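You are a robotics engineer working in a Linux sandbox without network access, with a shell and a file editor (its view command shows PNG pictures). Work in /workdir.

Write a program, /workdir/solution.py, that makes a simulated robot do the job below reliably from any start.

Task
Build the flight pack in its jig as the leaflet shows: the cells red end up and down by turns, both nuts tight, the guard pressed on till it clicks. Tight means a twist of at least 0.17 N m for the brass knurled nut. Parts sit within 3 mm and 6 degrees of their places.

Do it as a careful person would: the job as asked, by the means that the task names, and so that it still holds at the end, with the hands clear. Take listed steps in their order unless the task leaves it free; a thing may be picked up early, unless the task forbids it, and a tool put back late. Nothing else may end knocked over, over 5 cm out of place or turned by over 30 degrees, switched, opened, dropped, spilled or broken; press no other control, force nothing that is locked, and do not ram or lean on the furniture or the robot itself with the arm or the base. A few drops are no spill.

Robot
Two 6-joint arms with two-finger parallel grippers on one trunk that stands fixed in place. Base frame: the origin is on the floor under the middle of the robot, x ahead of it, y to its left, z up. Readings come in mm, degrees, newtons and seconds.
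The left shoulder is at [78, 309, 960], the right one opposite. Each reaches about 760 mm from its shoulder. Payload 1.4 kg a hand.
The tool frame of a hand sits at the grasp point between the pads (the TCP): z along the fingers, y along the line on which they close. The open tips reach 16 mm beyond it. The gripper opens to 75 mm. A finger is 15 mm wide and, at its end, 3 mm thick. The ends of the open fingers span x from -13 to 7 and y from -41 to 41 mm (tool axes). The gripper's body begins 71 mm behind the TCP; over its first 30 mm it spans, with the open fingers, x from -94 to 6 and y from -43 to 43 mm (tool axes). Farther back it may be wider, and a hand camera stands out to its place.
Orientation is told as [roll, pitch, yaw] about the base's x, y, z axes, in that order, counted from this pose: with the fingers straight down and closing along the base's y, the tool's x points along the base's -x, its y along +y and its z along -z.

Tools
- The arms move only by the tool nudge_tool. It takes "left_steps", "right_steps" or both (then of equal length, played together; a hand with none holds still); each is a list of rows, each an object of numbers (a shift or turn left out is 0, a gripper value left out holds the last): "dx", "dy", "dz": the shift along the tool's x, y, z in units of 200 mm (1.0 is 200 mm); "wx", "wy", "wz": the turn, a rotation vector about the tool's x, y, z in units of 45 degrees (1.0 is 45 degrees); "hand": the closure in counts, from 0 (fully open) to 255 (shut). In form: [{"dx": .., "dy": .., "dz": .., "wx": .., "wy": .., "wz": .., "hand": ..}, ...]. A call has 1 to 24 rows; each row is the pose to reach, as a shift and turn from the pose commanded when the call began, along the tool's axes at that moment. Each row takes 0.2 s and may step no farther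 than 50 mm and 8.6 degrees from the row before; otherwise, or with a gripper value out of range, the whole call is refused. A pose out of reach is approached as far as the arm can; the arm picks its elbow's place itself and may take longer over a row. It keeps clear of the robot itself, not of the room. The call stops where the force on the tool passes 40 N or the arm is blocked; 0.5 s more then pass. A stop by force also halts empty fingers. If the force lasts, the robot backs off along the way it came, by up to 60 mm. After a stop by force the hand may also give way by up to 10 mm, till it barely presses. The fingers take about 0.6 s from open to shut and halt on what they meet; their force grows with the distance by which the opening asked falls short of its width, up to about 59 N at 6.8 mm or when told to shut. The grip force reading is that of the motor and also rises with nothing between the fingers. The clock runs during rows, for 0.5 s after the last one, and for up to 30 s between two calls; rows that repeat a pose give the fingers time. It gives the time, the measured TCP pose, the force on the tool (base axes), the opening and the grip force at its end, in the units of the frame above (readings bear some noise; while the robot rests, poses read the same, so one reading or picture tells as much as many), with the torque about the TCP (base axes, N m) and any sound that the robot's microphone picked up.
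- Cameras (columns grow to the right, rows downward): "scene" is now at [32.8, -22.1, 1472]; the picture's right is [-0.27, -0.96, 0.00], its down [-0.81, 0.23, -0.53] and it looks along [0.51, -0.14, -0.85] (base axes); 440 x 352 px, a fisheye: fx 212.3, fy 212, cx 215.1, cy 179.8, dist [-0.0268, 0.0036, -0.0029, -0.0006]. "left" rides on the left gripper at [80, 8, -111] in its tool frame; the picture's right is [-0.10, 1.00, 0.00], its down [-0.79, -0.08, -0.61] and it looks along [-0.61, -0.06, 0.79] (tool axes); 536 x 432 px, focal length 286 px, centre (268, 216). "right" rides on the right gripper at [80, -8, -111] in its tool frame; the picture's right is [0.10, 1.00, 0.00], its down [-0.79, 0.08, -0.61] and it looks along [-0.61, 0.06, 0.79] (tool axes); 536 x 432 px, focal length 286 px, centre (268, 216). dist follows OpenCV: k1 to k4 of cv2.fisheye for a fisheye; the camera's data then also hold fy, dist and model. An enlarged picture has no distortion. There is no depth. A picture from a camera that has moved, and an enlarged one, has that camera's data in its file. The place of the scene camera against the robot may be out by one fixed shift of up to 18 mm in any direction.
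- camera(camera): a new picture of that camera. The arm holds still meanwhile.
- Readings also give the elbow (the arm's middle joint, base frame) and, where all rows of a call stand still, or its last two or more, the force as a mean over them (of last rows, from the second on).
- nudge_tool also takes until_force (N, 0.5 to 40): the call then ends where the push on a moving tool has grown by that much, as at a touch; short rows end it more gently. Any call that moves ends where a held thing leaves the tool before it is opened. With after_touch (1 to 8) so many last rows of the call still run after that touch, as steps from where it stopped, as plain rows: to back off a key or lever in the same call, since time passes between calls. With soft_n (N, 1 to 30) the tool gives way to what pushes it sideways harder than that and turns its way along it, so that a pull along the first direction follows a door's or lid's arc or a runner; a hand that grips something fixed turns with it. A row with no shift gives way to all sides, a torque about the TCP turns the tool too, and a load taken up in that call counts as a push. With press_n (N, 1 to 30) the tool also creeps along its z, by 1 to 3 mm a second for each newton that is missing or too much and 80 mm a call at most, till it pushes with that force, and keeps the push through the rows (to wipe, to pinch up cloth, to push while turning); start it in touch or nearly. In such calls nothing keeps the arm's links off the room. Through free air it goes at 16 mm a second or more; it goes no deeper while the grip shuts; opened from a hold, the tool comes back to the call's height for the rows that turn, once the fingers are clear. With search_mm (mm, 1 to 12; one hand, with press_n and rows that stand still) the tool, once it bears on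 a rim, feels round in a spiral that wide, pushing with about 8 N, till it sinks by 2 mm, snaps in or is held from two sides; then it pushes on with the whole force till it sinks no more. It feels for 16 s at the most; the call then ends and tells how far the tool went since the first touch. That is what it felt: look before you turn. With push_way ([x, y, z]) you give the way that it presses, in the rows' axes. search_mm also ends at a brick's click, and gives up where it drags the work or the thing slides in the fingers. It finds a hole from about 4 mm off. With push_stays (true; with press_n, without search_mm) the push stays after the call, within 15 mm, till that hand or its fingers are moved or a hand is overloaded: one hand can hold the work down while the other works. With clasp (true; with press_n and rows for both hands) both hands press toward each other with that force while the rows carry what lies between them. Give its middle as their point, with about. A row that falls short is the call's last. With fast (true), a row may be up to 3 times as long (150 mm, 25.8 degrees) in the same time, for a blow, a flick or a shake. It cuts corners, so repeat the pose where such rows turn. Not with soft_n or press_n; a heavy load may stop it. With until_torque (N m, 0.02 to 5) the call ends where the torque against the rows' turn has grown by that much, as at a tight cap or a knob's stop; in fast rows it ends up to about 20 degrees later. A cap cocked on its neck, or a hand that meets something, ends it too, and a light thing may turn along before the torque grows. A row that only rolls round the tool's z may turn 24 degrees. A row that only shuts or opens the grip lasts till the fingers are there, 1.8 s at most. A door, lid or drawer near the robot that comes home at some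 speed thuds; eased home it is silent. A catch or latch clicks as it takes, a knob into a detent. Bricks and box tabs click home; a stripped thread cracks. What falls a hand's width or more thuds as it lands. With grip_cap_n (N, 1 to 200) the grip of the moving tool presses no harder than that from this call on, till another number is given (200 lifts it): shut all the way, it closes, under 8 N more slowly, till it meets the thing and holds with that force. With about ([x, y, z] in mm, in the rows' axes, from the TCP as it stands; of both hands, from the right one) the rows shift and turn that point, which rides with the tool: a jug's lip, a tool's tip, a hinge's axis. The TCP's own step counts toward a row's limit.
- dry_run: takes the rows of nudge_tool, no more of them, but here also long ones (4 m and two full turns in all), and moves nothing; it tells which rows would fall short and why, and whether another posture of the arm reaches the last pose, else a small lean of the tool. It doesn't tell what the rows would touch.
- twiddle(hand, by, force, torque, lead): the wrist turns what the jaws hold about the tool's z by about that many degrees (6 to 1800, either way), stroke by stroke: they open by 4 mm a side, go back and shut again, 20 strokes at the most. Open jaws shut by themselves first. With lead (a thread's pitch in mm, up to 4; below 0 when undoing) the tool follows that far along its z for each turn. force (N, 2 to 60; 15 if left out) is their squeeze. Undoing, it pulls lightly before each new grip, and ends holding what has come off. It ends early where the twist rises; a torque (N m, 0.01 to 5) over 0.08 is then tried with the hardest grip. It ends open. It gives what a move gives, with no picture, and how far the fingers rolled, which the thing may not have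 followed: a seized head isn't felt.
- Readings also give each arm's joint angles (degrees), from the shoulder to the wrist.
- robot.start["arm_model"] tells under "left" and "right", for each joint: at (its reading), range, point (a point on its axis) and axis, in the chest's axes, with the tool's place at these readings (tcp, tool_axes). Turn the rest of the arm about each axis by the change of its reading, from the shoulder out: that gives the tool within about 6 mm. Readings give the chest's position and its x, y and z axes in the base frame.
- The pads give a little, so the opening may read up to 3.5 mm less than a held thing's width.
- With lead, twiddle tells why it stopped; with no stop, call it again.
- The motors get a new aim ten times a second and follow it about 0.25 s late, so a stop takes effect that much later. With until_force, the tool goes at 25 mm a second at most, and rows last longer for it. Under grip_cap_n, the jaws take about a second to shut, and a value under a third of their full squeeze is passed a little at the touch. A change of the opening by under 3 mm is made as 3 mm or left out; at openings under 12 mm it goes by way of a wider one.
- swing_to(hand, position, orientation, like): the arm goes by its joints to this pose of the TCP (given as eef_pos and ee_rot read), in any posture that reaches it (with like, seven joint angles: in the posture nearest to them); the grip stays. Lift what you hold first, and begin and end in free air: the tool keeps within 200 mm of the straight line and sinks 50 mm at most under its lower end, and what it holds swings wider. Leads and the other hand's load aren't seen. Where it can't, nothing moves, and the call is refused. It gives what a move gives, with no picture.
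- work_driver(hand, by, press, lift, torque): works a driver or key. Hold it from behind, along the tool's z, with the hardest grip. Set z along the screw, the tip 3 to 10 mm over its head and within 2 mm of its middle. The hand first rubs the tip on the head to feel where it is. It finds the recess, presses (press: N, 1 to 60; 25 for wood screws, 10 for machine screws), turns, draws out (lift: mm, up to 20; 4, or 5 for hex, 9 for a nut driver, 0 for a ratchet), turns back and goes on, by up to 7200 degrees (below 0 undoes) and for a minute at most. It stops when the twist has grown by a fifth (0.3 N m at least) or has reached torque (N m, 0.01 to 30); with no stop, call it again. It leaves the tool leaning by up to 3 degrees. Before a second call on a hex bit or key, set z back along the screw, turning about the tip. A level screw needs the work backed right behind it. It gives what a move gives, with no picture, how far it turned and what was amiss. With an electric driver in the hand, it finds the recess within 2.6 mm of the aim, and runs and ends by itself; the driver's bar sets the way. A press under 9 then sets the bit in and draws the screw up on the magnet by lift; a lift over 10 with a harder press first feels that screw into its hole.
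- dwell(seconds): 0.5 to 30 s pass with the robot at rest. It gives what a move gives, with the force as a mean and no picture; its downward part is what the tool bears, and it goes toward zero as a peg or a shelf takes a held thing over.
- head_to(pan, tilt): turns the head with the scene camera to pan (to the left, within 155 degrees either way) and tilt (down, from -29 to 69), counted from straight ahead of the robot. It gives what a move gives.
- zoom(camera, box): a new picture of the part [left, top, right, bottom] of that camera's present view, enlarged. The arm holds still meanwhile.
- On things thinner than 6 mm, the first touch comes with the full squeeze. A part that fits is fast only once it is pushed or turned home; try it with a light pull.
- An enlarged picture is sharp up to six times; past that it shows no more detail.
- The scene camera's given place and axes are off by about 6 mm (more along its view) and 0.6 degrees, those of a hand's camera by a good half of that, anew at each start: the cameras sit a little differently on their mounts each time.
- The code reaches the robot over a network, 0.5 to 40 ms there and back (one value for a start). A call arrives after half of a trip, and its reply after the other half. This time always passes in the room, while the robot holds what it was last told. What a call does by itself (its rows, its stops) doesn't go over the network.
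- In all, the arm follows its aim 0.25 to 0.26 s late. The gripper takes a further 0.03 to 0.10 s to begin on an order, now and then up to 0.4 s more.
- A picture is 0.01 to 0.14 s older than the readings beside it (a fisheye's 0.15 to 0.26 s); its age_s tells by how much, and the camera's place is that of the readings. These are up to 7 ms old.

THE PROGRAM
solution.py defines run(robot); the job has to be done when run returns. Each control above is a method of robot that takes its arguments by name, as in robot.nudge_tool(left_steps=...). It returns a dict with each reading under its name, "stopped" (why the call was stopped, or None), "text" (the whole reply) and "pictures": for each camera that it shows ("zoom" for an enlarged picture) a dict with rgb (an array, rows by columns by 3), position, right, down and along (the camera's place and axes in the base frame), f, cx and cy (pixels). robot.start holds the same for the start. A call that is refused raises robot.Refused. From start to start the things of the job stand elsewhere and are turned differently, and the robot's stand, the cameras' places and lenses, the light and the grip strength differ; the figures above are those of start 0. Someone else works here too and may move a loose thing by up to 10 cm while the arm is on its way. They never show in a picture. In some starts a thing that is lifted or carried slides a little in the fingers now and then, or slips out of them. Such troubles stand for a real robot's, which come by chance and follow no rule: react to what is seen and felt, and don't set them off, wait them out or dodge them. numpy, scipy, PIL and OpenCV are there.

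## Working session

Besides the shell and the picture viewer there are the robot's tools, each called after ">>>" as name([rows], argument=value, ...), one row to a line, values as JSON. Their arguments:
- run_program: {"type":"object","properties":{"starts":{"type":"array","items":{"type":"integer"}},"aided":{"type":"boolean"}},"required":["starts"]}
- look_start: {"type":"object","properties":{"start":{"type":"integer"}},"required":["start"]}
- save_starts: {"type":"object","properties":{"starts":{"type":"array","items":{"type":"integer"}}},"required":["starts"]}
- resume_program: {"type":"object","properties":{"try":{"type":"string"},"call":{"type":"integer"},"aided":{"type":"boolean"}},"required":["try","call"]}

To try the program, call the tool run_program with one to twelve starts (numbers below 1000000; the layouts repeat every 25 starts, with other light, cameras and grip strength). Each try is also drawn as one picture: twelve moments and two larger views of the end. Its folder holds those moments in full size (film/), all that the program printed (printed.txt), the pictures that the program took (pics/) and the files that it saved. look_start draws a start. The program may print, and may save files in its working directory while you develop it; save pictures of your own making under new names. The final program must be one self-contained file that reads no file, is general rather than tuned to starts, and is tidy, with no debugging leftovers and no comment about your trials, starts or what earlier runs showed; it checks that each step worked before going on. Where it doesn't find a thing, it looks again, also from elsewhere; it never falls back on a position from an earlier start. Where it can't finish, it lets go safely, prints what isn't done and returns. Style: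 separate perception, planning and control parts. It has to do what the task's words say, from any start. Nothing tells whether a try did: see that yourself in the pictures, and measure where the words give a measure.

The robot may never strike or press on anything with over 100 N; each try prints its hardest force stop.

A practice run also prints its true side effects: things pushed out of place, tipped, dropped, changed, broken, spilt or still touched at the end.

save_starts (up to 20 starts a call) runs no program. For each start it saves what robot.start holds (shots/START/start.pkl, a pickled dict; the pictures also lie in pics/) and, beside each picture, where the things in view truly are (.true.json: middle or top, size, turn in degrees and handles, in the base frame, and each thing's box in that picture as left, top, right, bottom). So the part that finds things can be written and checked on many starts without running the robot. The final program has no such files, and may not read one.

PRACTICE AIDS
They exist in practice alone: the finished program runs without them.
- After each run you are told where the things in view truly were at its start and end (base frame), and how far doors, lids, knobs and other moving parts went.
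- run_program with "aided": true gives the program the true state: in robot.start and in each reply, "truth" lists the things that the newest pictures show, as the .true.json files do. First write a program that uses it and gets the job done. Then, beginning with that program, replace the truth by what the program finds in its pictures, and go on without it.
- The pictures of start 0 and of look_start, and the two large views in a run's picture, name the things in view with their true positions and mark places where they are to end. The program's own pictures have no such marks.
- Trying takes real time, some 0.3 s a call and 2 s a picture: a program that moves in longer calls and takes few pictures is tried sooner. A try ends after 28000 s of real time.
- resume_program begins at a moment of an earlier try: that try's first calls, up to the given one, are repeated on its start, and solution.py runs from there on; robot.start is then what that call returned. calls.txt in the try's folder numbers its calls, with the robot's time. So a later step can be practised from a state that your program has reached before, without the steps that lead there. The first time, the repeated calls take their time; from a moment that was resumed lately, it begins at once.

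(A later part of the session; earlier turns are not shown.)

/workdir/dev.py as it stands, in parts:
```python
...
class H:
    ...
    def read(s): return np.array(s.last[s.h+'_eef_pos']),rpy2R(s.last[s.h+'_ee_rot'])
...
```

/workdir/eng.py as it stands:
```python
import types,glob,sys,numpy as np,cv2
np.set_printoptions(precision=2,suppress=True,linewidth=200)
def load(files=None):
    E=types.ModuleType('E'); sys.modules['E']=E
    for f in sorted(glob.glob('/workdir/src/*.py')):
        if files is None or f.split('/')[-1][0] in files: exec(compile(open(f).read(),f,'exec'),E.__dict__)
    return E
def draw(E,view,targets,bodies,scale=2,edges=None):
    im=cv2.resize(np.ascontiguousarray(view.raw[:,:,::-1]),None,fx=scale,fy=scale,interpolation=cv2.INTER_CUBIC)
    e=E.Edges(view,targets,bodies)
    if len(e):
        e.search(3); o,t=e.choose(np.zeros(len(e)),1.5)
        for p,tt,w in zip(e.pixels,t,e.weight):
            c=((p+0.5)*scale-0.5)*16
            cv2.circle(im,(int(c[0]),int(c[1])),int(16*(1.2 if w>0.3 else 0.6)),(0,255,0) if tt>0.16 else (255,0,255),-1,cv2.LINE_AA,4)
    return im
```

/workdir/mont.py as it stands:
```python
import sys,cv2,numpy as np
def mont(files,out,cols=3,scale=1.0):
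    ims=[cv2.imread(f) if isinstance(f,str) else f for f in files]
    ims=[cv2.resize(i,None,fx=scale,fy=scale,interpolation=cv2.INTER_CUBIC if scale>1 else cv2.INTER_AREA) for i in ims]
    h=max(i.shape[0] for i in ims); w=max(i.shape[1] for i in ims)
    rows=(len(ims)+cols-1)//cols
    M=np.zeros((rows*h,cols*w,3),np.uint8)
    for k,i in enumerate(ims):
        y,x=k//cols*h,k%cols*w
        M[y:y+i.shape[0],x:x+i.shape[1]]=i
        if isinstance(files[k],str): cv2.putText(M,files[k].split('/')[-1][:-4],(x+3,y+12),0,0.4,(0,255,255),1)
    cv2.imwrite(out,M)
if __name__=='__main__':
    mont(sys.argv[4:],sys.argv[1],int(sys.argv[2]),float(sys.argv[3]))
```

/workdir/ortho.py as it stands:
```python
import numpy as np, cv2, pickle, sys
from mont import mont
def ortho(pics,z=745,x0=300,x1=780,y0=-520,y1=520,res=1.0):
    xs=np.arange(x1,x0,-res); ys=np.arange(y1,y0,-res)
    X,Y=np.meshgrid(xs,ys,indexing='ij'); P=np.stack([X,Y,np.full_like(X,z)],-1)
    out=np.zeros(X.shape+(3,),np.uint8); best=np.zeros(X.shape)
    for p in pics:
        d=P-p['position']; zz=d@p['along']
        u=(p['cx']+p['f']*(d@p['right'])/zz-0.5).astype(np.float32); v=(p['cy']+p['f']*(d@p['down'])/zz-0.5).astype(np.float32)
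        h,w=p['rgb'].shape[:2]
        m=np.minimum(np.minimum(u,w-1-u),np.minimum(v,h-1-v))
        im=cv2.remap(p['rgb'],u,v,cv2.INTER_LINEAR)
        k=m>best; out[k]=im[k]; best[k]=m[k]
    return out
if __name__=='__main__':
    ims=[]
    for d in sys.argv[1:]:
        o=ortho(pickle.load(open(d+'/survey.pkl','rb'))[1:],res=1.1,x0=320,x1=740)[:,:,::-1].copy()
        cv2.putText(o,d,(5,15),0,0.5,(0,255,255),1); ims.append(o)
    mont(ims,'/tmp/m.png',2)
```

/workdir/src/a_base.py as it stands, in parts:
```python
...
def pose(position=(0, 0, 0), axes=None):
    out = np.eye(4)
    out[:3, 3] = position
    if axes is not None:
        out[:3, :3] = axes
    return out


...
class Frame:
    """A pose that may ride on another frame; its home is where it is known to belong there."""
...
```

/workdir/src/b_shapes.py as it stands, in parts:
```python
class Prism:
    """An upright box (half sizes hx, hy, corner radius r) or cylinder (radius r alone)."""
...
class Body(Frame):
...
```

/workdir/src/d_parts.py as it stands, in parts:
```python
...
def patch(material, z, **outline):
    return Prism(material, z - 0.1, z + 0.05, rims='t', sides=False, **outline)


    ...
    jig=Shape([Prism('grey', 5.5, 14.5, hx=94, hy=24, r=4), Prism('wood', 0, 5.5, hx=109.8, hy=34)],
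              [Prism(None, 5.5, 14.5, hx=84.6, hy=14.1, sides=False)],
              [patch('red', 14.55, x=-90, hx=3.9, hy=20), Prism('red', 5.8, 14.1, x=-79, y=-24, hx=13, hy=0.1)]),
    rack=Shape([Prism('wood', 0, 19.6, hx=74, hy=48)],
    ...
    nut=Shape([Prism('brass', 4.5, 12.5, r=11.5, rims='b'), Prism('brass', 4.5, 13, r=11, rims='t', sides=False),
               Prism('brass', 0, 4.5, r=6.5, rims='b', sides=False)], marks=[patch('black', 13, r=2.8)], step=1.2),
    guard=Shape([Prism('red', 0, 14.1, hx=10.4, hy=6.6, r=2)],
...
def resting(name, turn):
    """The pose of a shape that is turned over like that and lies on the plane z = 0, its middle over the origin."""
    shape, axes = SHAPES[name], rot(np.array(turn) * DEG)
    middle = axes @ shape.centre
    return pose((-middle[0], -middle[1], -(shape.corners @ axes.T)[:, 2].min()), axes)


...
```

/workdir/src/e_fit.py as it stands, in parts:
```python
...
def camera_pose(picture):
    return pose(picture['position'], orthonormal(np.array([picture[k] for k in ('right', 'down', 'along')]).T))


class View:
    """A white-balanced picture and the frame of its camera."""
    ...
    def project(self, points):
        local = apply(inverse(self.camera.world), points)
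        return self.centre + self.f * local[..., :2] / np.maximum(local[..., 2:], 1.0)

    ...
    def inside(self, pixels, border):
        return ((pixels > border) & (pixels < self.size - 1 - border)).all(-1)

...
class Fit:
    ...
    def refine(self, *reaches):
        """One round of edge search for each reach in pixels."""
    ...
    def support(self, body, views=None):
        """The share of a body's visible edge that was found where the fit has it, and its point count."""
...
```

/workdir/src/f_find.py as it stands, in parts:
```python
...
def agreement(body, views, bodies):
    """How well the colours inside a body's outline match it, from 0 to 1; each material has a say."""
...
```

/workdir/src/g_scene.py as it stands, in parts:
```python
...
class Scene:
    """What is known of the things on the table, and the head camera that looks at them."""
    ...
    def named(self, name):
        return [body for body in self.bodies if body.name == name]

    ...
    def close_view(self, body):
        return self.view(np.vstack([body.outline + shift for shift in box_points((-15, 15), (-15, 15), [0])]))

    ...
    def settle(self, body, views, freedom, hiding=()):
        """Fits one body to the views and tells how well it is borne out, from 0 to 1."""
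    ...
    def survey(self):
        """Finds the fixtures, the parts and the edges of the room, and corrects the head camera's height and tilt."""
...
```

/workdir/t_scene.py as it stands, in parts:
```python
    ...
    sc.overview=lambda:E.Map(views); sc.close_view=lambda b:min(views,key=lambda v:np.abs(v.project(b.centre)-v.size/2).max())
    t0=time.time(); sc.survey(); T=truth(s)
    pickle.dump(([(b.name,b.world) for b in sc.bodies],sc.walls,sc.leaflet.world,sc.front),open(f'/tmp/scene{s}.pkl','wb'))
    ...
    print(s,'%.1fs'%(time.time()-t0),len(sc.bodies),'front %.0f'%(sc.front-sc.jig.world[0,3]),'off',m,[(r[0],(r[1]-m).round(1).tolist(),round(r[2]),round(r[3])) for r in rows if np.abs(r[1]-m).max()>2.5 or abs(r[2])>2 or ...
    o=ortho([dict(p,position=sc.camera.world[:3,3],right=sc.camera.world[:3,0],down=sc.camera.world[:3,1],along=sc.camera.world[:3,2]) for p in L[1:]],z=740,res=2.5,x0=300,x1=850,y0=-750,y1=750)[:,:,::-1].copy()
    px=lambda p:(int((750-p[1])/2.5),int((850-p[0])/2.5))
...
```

>>> run_program(starts=[2,9,10,11,13,16,17,19], aided=true)

```text
start 2: the program ran to its end; ended at 34 s after 19 calls; force stops 0; side effects: none; picture: runs/036_start2/film.png
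truly, at the start (base frame, mm): cell shell middle [438.0, -232.0, 786.0], turned -96.0 degrees; lithium cell middle [513.0, 271.0, 776.0], turned -90.0 degrees; lithium cell middle [513.0, 323.0, 776.0], turned -90.0 degrees; lithium cell middle [569.0, 219.0, 776.0], turned -90.0 degrees; lithium cell middle [569.0, 323.0, 776.0], turned -90.0 degrees; lithium cell middle [513.0, 219.0, 776.0], turned -90.0 degrees; lithium cell middle [569.0, 271.0, 776.0], turned -90.0 degrees; orange spacer frame middle [489.0, -83.0, 745.0], turned -80.0 degrees; green contact board middle [640.0, -257.0, 760.0], turned -86.0 degrees; blue pack cover middle [628.0, -198.0, 745.0], turned -86.0 degrees; brass knurled nut middle [514.0, 117.0, 746.0], turned -71.0 degrees; brass knurled nut middle [449.0, 272.0, 746.0], turned -89.0 degrees; red connector guard middle [408.0, 227.0, 747.0], turned -143.0 degrees
truly, at the end (base frame, mm): cell shell middle [438.0, -232.0, 786.0], turned -96.0 degrees; lithium cell middle [513.0, 271.0, 776.0], turned -90.0 degrees; lithium cell middle [513.0, 323.0, 776.0], turned -90.0 degrees; lithium cell middle [569.0, 219.0, 776.0], turned -90.0 degrees; lithium cell middle [569.0, 323.0, 776.0], turned -90.0 degrees; lithium cell middle [513.0, 219.0, 776.0], turned -90.0 degrees; lithium cell middle [569.0, 271.0, 776.0], turned -90.0 degrees; orange spacer frame middle [489.0, -83.0, 745.0], turned -80.0 degrees; green contact board middle [640.0, -257.0, 760.0], turned -86.0 degrees; blue pack cover middle [628.0, -198.0, 745.0], turned -86.0 degrees; brass knurled nut middle [514.0, 117.0, 746.0], turned -71.0 degrees; brass knurled nut middle [449.0, 272.0, 746.0], turned -89.0 degrees; red connector guard middle [408.0, 227.0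, 747.0], turned -143.0 degrees
13 16 [('nut', 0), ('nut', 180), ('guard', 0)]

start 9: the program ran to its end; ended at 37 s after 19 calls; force stops 0; side effects: none; picture: runs/036_start9/film.png
truly, at the start (base frame, mm): cell shell middle [416.0, -71.0, 786.0], turned -87.0 degrees; lithium cell middle [478.0, 306.0, 776.0], turned -90.0 degrees; lithium cell middle [478.0, 358.0, 776.0], turned -90.0 degrees; lithium cell middle [534.0, 254.0, 776.0], turned -90.0 degrees; lithium cell middle [534.0, 358.0, 776.0], turned -90.0 degrees; lithium cell middle [478.0, 254.0, 776.0], turned -90.0 degrees; lithium cell middle [534.0, 306.0, 776.0], turned -90.0 degrees; orange spacer frame middle [456.0, -169.0, 745.0], turned -90.0 degrees; green contact board middle [624.0, -196.0, 758.0], turned -43.0 degrees; blue pack cover middle [637.0, -169.0, 745.0], turned -63.0 degrees; brass knurled nut middle [430.0, 170.0, 746.0], turned -82.0 degrees; brass knurled nut middle [388.0, 266.0, 746.0], turned -73.0 degrees; red connector guard middle [528.0, 452.0, 747.0], turned 47.0 degrees
truly, at the end (base frame, mm): cell shell middle [416.0, -71.0, 786.0], turned -87.0 degrees; lithium cell middle [478.0, 306.0, 776.0], turned -90.0 degrees; lithium cell middle [478.0, 358.0, 776.0], turned -90.0 degrees; lithium cell middle [534.0, 254.0, 776.0], turned -90.0 degrees; lithium cell middle [534.0, 358.0, 776.0], turned -90.0 degrees; lithium cell middle [478.0, 254.0, 776.0], turned -90.0 degrees; lithium cell middle [534.0, 306.0, 776.0], turned -90.0 degrees; orange spacer frame middle [456.0, -169.0, 745.0], turned -90.0 degrees; green contact board middle [624.0, -196.0, 758.0], turned -43.0 degrees; blue pack cover middle [637.0, -169.0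, 745.0], turned -63.0 degrees; brass knurled nut middle [388.0, 266.0, 746.0], turned -73.0 degrees; red connector guard middle [528.0, 452.0, 747.0], turned 47.0 degrees
13 16 [('nut', 0), ('nut', 0), ('guard', 0)]

start 10: the program ran to its end; ended at 34 s after 17 calls; force stops 0; side effects: none; picture: runs/036_start10/film.png
truly, at the start (base frame, mm): cell shell middle [444.0, -188.0, 786.0], turned -96.0 degrees; lithium cell middle [513.0, 271.0, 776.0], turned -90.0 degrees; lithium cell middle [513.0, 323.0, 776.0], turned -90.0 degrees; lithium cell middle [569.0, 219.0, 776.0], turned -90.0 degrees; lithium cell middle [569.0, 323.0, 776.0], turned -90.0 degrees; lithium cell middle [513.0, 219.0, 776.0], turned -90.0 degrees; lithium cell middle [569.0, 271.0, 776.0], turned -90.0 degrees; orange spacer frame middle [491.0, -204.0, 745.0], turned -90.0 degrees; blue pack cover middle [629.0, -312.0, 745.0], turned -105.0 degrees; brass knurled nut middle [435.0, 239.0, 746.0], turned -76.0 degrees; brass knurled nut middle [458.0, 337.0, 746.0], turned 19.0 degrees; red connector guard middle [406.0, 386.0, 747.0], turned 64.0 degrees
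truly, at the end (base frame, mm): cell shell middle [444.0, -188.0, 786.0], turned -96.0 degrees; lithium cell middle [513.0, 271.0, 776.0], turned -90.0 degrees; lithium cell middle [513.0, 323.0, 776.0], turned -90.0 degrees; lithium cell middle [569.0, 219.0, 776.0], turned -90.0 degrees; lithium cell middle [569.0, 323.0, 776.0], turned -90.0 degrees; lithium cell middle [513.0, 219.0, 776.0], turned -90.0 degrees; lithium cell middle [569.0, 271.0, 776.0], turned -90.0 degrees; orange spacer frame middle [491.0, -204.0, 745.0], turned -90.0 degrees; green contact board middle [641.0, -286.0, 760.0], turned -105.0 degrees; blue pack cover middle [629.0, -312.0, 745.0], turned -105.0 degrees; brass knurled nut middle [435.0, 239.0, 746.0], turned -76.0 degrees; brass knurled nut middle [458.0, 337.0, 746.0], turned 19.0 degrees; red connector guard middle [406.0, 386.0, 747.0], turned 64.0 degrees
11 16 [('nut', 0), ('nut', 0), ('guard', 0)]

start 11: the program ran to its end; ended at 37 s after 17 calls; force stops 0; side effects: none; picture: runs/036_start11/film.png
truly, at the start (base frame, mm): cell shell middle [362.0, 33.0, 786.0], turned -102.0 degrees; lithium cell middle [442.0, 341.0, 776.0], turned -90.0 degrees; lithium cell middle [442.0, 393.0, 776.0], turned -90.0 degrees; lithium cell middle [498.0, 289.0, 776.0], turned -90.0 degrees; lithium cell middle [498.0, 393.0, 776.0], turned -90.0 degrees; lithium cell middle [442.0, 289.0, 776.0], turned -90.0 degrees; lithium cell middle [498.0, 341.0, 776.0], turned -90.0 degrees; orange spacer frame middle [420.0, -134.0, 745.0], turned -90.0 degrees; green contact board middle [582.0, -182.0, 758.0], turned -163.0 degrees; blue pack cover middle [617.0, -143.0, 745.0], turned -57.0 degrees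; brass knurled nut middle [435.0, 219.0, 746.0], turned -67.0 degrees; brass knurled nut middle [347.0, 268.0, 746.0], turned 51.0 degrees; red connector guard middle [528.0, 459.0, 747.0], turned 144.0 degrees
truly, at the end (base frame, mm): cell shell middle [362.0, 33.0, 786.0], turned -102.0 degrees; lithium cell middle [442.0, 341.0, 776.0], turned -90.0 degrees; lithium cell middle [442.0, 393.0, 776.0], turned -90.0 degrees; lithium cell middle [498.0, 289.0, 776.0], turned -90.0 degrees; lithium cell middle [498.0, 393.0, 776.0], turned -90.0 degrees; lithium cell middle [442.0, 289.0, 776.0], turned -90.0 degrees; lithium cell middle [498.0, 341.0, 776.0], turned -90.0 degrees; orange spacer frame middle [420.0, -134.0, 745.0], turned -90.0 degrees; green contact board middle [582.0, -182.0, 758.0], turned -163.0 degrees; blue pack cover middle [617.0, -143.0, 745.0], turned -57.0 degrees; brass knurled nut middle [435.0, 219.0, 746.0], turned -67.0 degrees; brass knurled nut middle [347.0, 268.0, 746.0], turned 51.0 degrees; red connector guard middle [528.0, 459.0, 747.0], turned 144.0 degrees
11 16 [('nut', 180), ('nut', 180), ('guard', 0)]

start 13: the program ran to its end; ended at 31 s after 16 calls; force stops 0; side effects: none; picture: runs/036_start13/film.png
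truly, at the start (base frame, mm): cell shell middle [445.0, -193.0, 786.0], turned -86.0 degrees; lithium cell middle [513.0, 200.0, 776.0], turned -90.0 degrees; lithium cell middle [513.0, 252.0, 776.0], turned -90.0 degrees; lithium cell middle [569.0, 148.0, 776.0], turned -90.0 degrees; lithium cell middle [569.0, 252.0, 776.0], turned -90.0 degrees; lithium cell middle [513.0, 148.0, 776.0], turned -90.0 degrees; lithium cell middle [569.0, 200.0, 776.0], turned -90.0 degrees; orange spacer frame middle [520.0, -272.0, 745.0], turned -87.0 degrees; green contact board middle [625.0, -293.0, 758.0], turned 0.0 degrees; blue pack cover middle [663.0, -318.0, 745.0], turned 56.0 degrees; red connector guard middle [550.0, 305.0, 747.0], turned -94.0 degrees
truly, at the end (base frame, mm): cell shell middle [445.0, -193.0, 786.0], turned -86.0 degrees; lithium cell middle [513.0, 200.0, 776.0], turned -90.0 degrees; lithium cell middle [513.0, 252.0, 776.0], turned -90.0 degrees; lithium cell middle [569.0, 148.0, 776.0], turned -90.0 degrees; lithium cell middle [569.0, 252.0, 776.0], turned -90.0 degrees; lithium cell middle [513.0, 148.0, 776.0], turned -90.0 degrees; lithium cell middle [569.0, 200.0, 776.0], turned -90.0 degrees; orange spacer frame middle [520.0, -272.0, 745.0], turned -87.0 degrees; green contact board middle [625.0, -293.0, 758.0], turned 0.0 degrees; blue pack cover middle [663.0, -318.0, 745.0], turned 56.0 degrees; red connector guard middle [550.0, 305.0, 747.0], turned -94.0 degrees
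11 16 [('nut', 0), ('nut', 180), ('guard', 0)]

start 16: the program ran to its end; ended at 39 s after 18 calls; force stops 0; side effects: none; picture: runs/036_start16/film.png
truly, at the start (base frame, mm): cell shell middle [377.0, 170.0, 786.0], turned -60.0 degrees; lithium cell middle [442.0, 341.0, 776.0], turned -90.0 degrees; lithium cell middle [442.0, 393.0, 776.0], turned -90.0 degrees; lithium cell middle [498.0, 289.0, 776.0], turned -90.0 degrees; lithium cell middle [498.0, 393.0, 776.0], turned -90.0 degrees; lithium cell middle [442.0, 289.0, 776.0], turned -90.0 degrees; lithium cell middle [498.0, 341.0, 776.0], turned -90.0 degrees; orange spacer frame middle [378.0, -103.0, 745.0], turned 134.0 degrees; green contact board middle [433.0, -47.0, 755.0], turned -175.0 degrees; blue pack cover middle [597.0, -164.0, 745.0], turned -33.0 degrees; brass knurled nut middle [383.0, 279.0, 746.0], turned -89.0 degrees; brass knurled nut middle [341.0, 372.0, 746.0], turned -67.0 degrees; red connector guard middle [375.0, 336.0, 747.0], turned -14.0 degrees
truly, at the end (base frame, mm): cell shell middle [377.0, 170.0, 786.0], turned -60.0 degrees; lithium cell middle [442.0, 341.0, 776.0], turned -90.0 degrees; lithium cell middle [442.0, 393.0, 776.0], turned -90.0 degrees; lithium cell middle [498.0, 289.0, 776.0], turned -90.0 degrees; lithium cell middle [498.0, 393.0, 776.0], turned -90.0 degrees; lithium cell middle [442.0, 289.0, 776.0], turned -90.0 degrees; lithium cell middle [498.0, 341.0, 776.0], turned -90.0 degrees; orange spacer frame middle [378.0, -103.0, 745.0], turned 134.0 degrees; green contact board middle [433.0, -47.0, 755.0], turned -175.0 degrees; blue pack cover middle [597.0, -164.0, 745.0], turned -33.0 degrees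; brass knurled nut middle [383.0, 279.0, 746.0], turned -89.0 degrees; brass knurled nut middle [341.0, 372.0, 746.0], turned -67.0 degrees; red connector guard middle [375.0, 336.0, 747.0], turned -14.0 degrees
11 16 [('nut', 180), ('nut', 0), ('guard', 0)]

start 17: the program ran to its end; ended at 33 s after 17 calls; force stops 0; side effects: none; picture: runs/036_start17/film.png
truly, at the start (base frame, mm): cell shell middle [387.0, -174.0, 786.0], turned -87.0 degrees; lithium cell middle [442.0, 341.0, 776.0], turned -90.0 degrees; lithium cell middle [442.0, 393.0, 776.0], turned -90.0 degrees; lithium cell middle [498.0, 289.0, 776.0], turned -90.0 degrees; lithium cell middle [442.0, 289.0, 776.0], turned -90.0 degrees; lithium cell middle [498.0, 341.0, 776.0], turned -90.0 degrees; orange spacer frame middle [420.0, -134.0, 745.0], turned -90.0 degrees; green contact board middle [484.0, -45.0, 764.0], turned 90.0 degrees; blue pack cover middle [605.0, -164.0, 745.0], turned 143.0 degrees; brass knurled nut middle [397.0, 184.0, 746.0], turned -90.0 degrees; brass knurled nut middle [346.0, 372.0, 746.0], turned -62.0 degrees; red connector guard middle [340.0, 425.0, 747.0], turned -170.0 degrees; flight pack leaflet middle [739.0, 106.0, 885.0], turned -90.0 degrees
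truly, at the end (base frame, mm): cell shell middle [387.0, -174.0, 786.0], turned -87.0 degrees; lithium cell middle [442.0, 341.0, 776.0], turned -90.0 degrees; lithium cell middle [442.0, 393.0, 776.0], turned -90.0 degrees; lithium cell middle [498.0, 289.0, 776.0], turned -90.0 degrees; lithium cell middle [498.0, 393.0, 776.0], turned -90.0 degrees; lithium cell middle [442.0, 289.0, 776.0], turned -90.0 degrees; lithium cell middle [498.0, 341.0, 776.0], turned -90.0 degrees; orange spacer frame middle [420.0, -134.0, 745.0], turned -90.0 degrees; green contact board middle [484.0, -45.0, 764.0], turned 90.0 degrees; blue pack cover middle [605.0, -164.0, 745.0], turned 143.0 degrees; brass knurled nut middle [397.0, 184.0, 746.0], turned -90.0 degrees; brass knurled nut middle [346.0, 372.0, 746.0], turned -62.0 degrees; red connector guard middle [340.0, 425.0, 747.0], turned -170.0 degrees
11 16 [('nut', 0), ('nut', 180), ('guard', 0)]

start 19: the program ran to its end; ended at 39 s after 20 calls; force stops 0; side effects: none; picture: runs/036_start19/film.png
truly, at the start (base frame, mm): cell shell middle [403.0, 4.0, 786.0], turned -122.0 degrees; lithium cell middle [478.0, 235.0, 776.0], turned -90.0 degrees; lithium cell middle [478.0, 287.0, 776.0], turned -90.0 degrees; lithium cell middle [534.0, 183.0, 776.0], turned -90.0 degrees; lithium cell middle [534.0, 287.0, 776.0], turned -90.0 degrees; lithium cell middle [448.0, 168.0, 772.0], turned -20.0 degrees; lithium cell middle [534.0, 235.0, 776.0], turned -90.0 degrees; orange spacer frame middle [440.0, -184.0, 745.0], turned -117.0 degrees; green contact board middle [477.0, -119.0, 762.0], turned 18.0 degrees; blue pack cover middle [606.0, -280.0, 745.0], turned 71.0 degrees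; brass knurled nut middle [405.0, 146.0, 746.0], turned -162.0 degrees; brass knurled nut middle [410.0, 294.0, 746.0], turned -71.0 degrees; red connector guard middle [467.0, 378.0, 747.0], turned 76.0 degrees
truly, at the end (base frame, mm): cell shell middle [403.0, 4.0, 786.0], turned -122.0 degrees; lithium cell middle [478.0, 235.0, 776.0], turned -90.0 degrees; lithium cell middle [478.0, 287.0, 776.0], turned -90.0 degrees; lithium cell middle [534.0, 183.0, 776.0], turned -90.0 degrees; lithium cell middle [534.0, 287.0, 776.0], turned -90.0 degrees; lithium cell middle [448.0, 168.0, 772.0], turned -20.0 degrees; lithium cell middle [534.0, 235.0, 776.0], turned -90.0 degrees; orange spacer frame middle [440.0, -184.0, 745.0], turned -117.0 degrees; green contact board middle [477.0, -119.0, 762.0], turned 18.0 degrees; blue pack cover middle [606.0, -280.0, 745.0], turned 71.0 degrees; brass knurled nut middle [410.0, 294.0, 746.0], turned -71.0 degrees; red connector guard middle [467.0, 378.0, 747.0], turned 76.0 degrees
14 16 [('nut', 0), ('nut', 180), ('guard', 0)]
```

```bash
cd /workdir; cat > t_dbg.py <<'EOF'
import eng,pickle,numpy as np,sys,glob,cv2
from mont import mont
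E=eng.load('abcdefg')
def mk(s):
    L=pickle.load(open(sorted(glob.glob(f'runs/*_start{s}/survey.pkl'))[-1],'rb'))
    sc=E.Scene(None); g=E.camera_pose(L[0]); sc.head=E.Frame(E.pose(g[:3,3])); sc.camera=E.Frame(E.pose(axes=g[:3,:3]),sc.head)
    views=[E.View(p,sc.camera) for p in L[1:]]
    def cv(b):
        ok=[v for v in views[3:] if v.inside(v.project(b.outline),0).all()] or views[:3]
        return min(ok,key=lambda v:np.abs(v.project(b.centre)-v.size/2).max())
    sc.overview=lambda:E.Map(views[:3]); sc.close_view=cv
    return sc,views
if __name__=='__main__':
  ims=[]
  for s in map(int,sys.argv[1:]):
    sc,views=mk(s)
    sc.survey()
    for b in sc.named('nut'):
        v=sc.close_view(b); out=[]
        sc.bodies.remove(b)
        for rest in (E.UPRIGHT,E.OVER):
            R=E.resting('nut',rest)[:3,:3]; n=E.Body('nut',b.shape,E.pose(b.centre-R@b.shape.centre,R))
            q=sc.settle(n,[v],E.FLAT); f=E.Fit([v],[n],[n],{n:E.FLAT*1e-3}).refine(2)
            out+=[q,*f.support(n),E.agreement(n,[v],[n])]
            c=v.project(n.centre).astype(int)
            if rest==E.UPRIGHT: ims.append(cv2.resize(v.raw[c[1]-30:c[1]+30,c[0]-30:c[0]+30,::-1].copy(),None,fx=3,fy=3,interpolation=cv2.INTER_CUBIC))
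            ims.append(eng.draw(E,v,[n],[n],3)[3*c[1]-90:3*c[1]+90,3*c[0]-90:3*c[0]+90])
        sc.bodies.append(b)
        print(s,v.f,np.round(out,2))
  mont(ims,'/tmp/m.png',6)
EOF
python t_dbg.py 2 11 13 16
```

```text
2 1086.6 [ 0.67  0.97 82.93  0.69  0.72  0.87 58.84  0.82]
2 1209.0 [ 0.68  0.94 84.02  0.71  0.75  0.89 59.65  0.83]
11 1136.2 [ 0.68  0.99 83.22  0.69  0.73  0.89 58.95  0.82]
11 1052.2 [ 0.58  0.94 81.93  0.61  0.69  0.94 57.4   0.73]
13 1221.7 [ 0.66  0.96 82.65  0.69  0.73  0.89 59.54  0.81]
13 1236.9 [ 0.67  0.97 81.56  0.69  0.75  0.91 58.54  0.82]
16 1049.0 [ 0.65  0.91 80.9   0.68  0.75  0.88 58.2   0.8 ]
16 985.3 [ 0.69  0.97 82.68  0.71  0.73  0.89 58.12  0.82]
```

View /tmp/m.png

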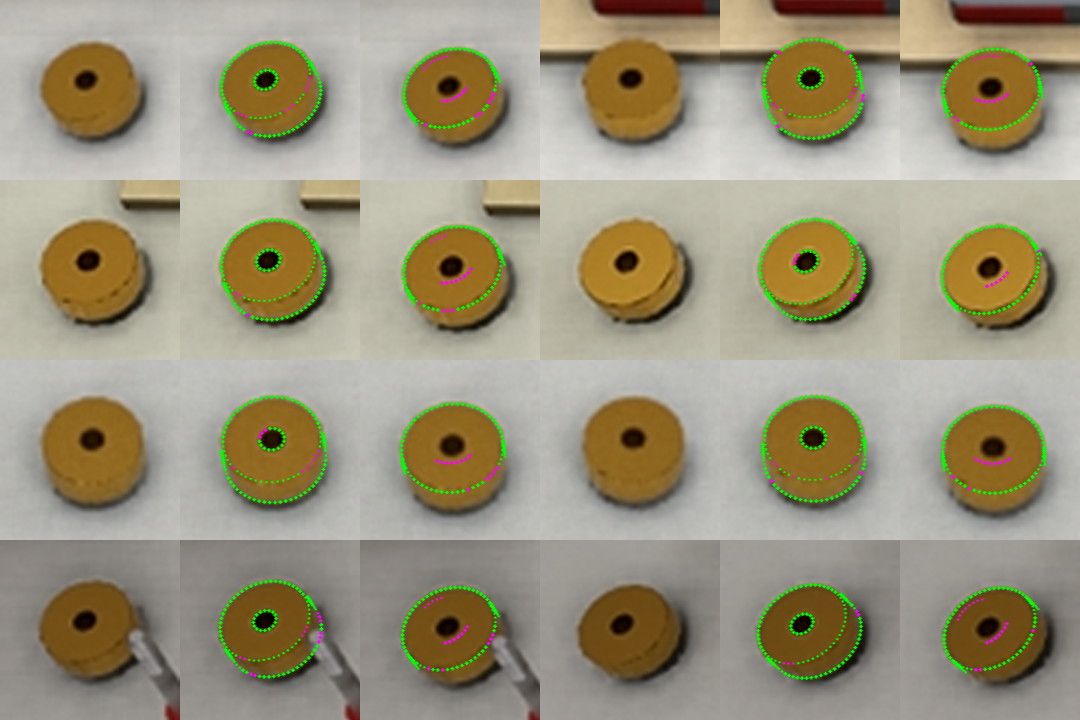

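```bash
cd /workdir; python - <<'EOF'
def sub(path, old, new, count=1):
    s=open(path).read(); assert old in s, (path, old); open(path,'w').write(s.replace(old,new,count))
sub('src/d_parts.py',"marks=[patch('black', 13, r=2.8)], step=1.2),","""
              marks=[patch('black', 13, r=2.8), Prism('black', -0.05, 0.1, r=2.8, rims='b', sides=False)], step=1.2),""")
sub('src/d_parts.py',"sides=False)], \n","sides=False)],\n")
s=open('t_scene.py').read()
a=s.index("    L=pickle.load"); b=s.index("    t0=time.time()")
s=s[:a]+"    sc,views=mk(s)\n"+s[b:]
s=s.replace("E=eng.load('abcdefg')","from t_dbg import E,mk")
s=s[:s.index("    o=ortho(")]
open('t_scene.py','w').write(s)
EOF
python t_dbg.py 2 11 13 16 > /tmp/a.txt &
python t_scene.py 2 9 10 11 13 16 17 19; cat /tmp/a.txt
```

```text
2 18.7s 16 front -192 off [-6.44 -1.74  0.52] []
9 19.6s 16 front -192 off [-12.13   3.71   0.52] [('shell', [2.9, -0.8, -0.0], 0, 0), ('board', [3.0, 2.2, -0.5], 1, -2), ('spacer', [3.3, -0.4, -0.6], 0, 0), ('cover', [3.1, 1.7, -0.7], 1, 0)]
10 16.3s 16 front -195 off [ -4.08 -10.71   0.52] [('shell', [-7.7, 1.9, -0.0], -1, 0), ('board', [-8.0, -2.0, -1.1], -2, 1), ('spacer', [-7.2, 0.3, -0.6], -1, 0), ('cover', [-9.1, -1.6, -0.7], 179, 0), ('guard', [2.4, 2.5, -0.5], -1, 0)]
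11 18.6s 16 front -192 off [-4.85 -4.56  0.52] []
13 17.1s 16 front -192 off [-2.84  9.41  0.52] [('board', [3.0, 0.6, -1.5], 0, 2)]
16 17.8s 16 front -192 off [0.1  7.47 0.52] []
17 18.3s 16 front -195 off [11.08 -5.07  0.53] [('shell', [-6.8, 0.1, -0.0], -1, 0), ('board', [-4.7, -1.1, -0.9], -1, 0), ('spacer', [-13.2, 2.7, 13.3], 1, 3), ('cover', [-6.4, -2.8, -0.7], -1, 0)]
19 21.9s 16 front -192 off [-13.87   1.29   0.52] [('board', [2.2, 0.5, -2.4], 0, -3)]
2 1209.0 [ 0.68  0.94 84.02  0.71  0.48  0.7  75.65  0.69]
2 1086.6 [ 0.67  0.97 83.93  0.69  0.48  0.71 74.84  0.68]
11 1136.2 [ 0.68  0.99 83.22  0.69  0.51  0.74 74.95  0.68]
11 1052.2 [ 0.58  0.94 81.93  0.61  0.47  0.77 73.4   0.61]
13 1236.9 [ 0.67  0.97 81.57  0.69  0.5   0.73 74.54  0.68]
13 1221.7 [ 0.66  0.96 82.65  0.69  0.48  0.7  75.54  0.68]
16 985.3 [ 0.69  0.97 82.68  0.71  0.5   0.73 74.12  0.69]
16 1049.0 [ 0.65  0.91 80.9   0.68  0.51  0.72 74.2   0.67]
```

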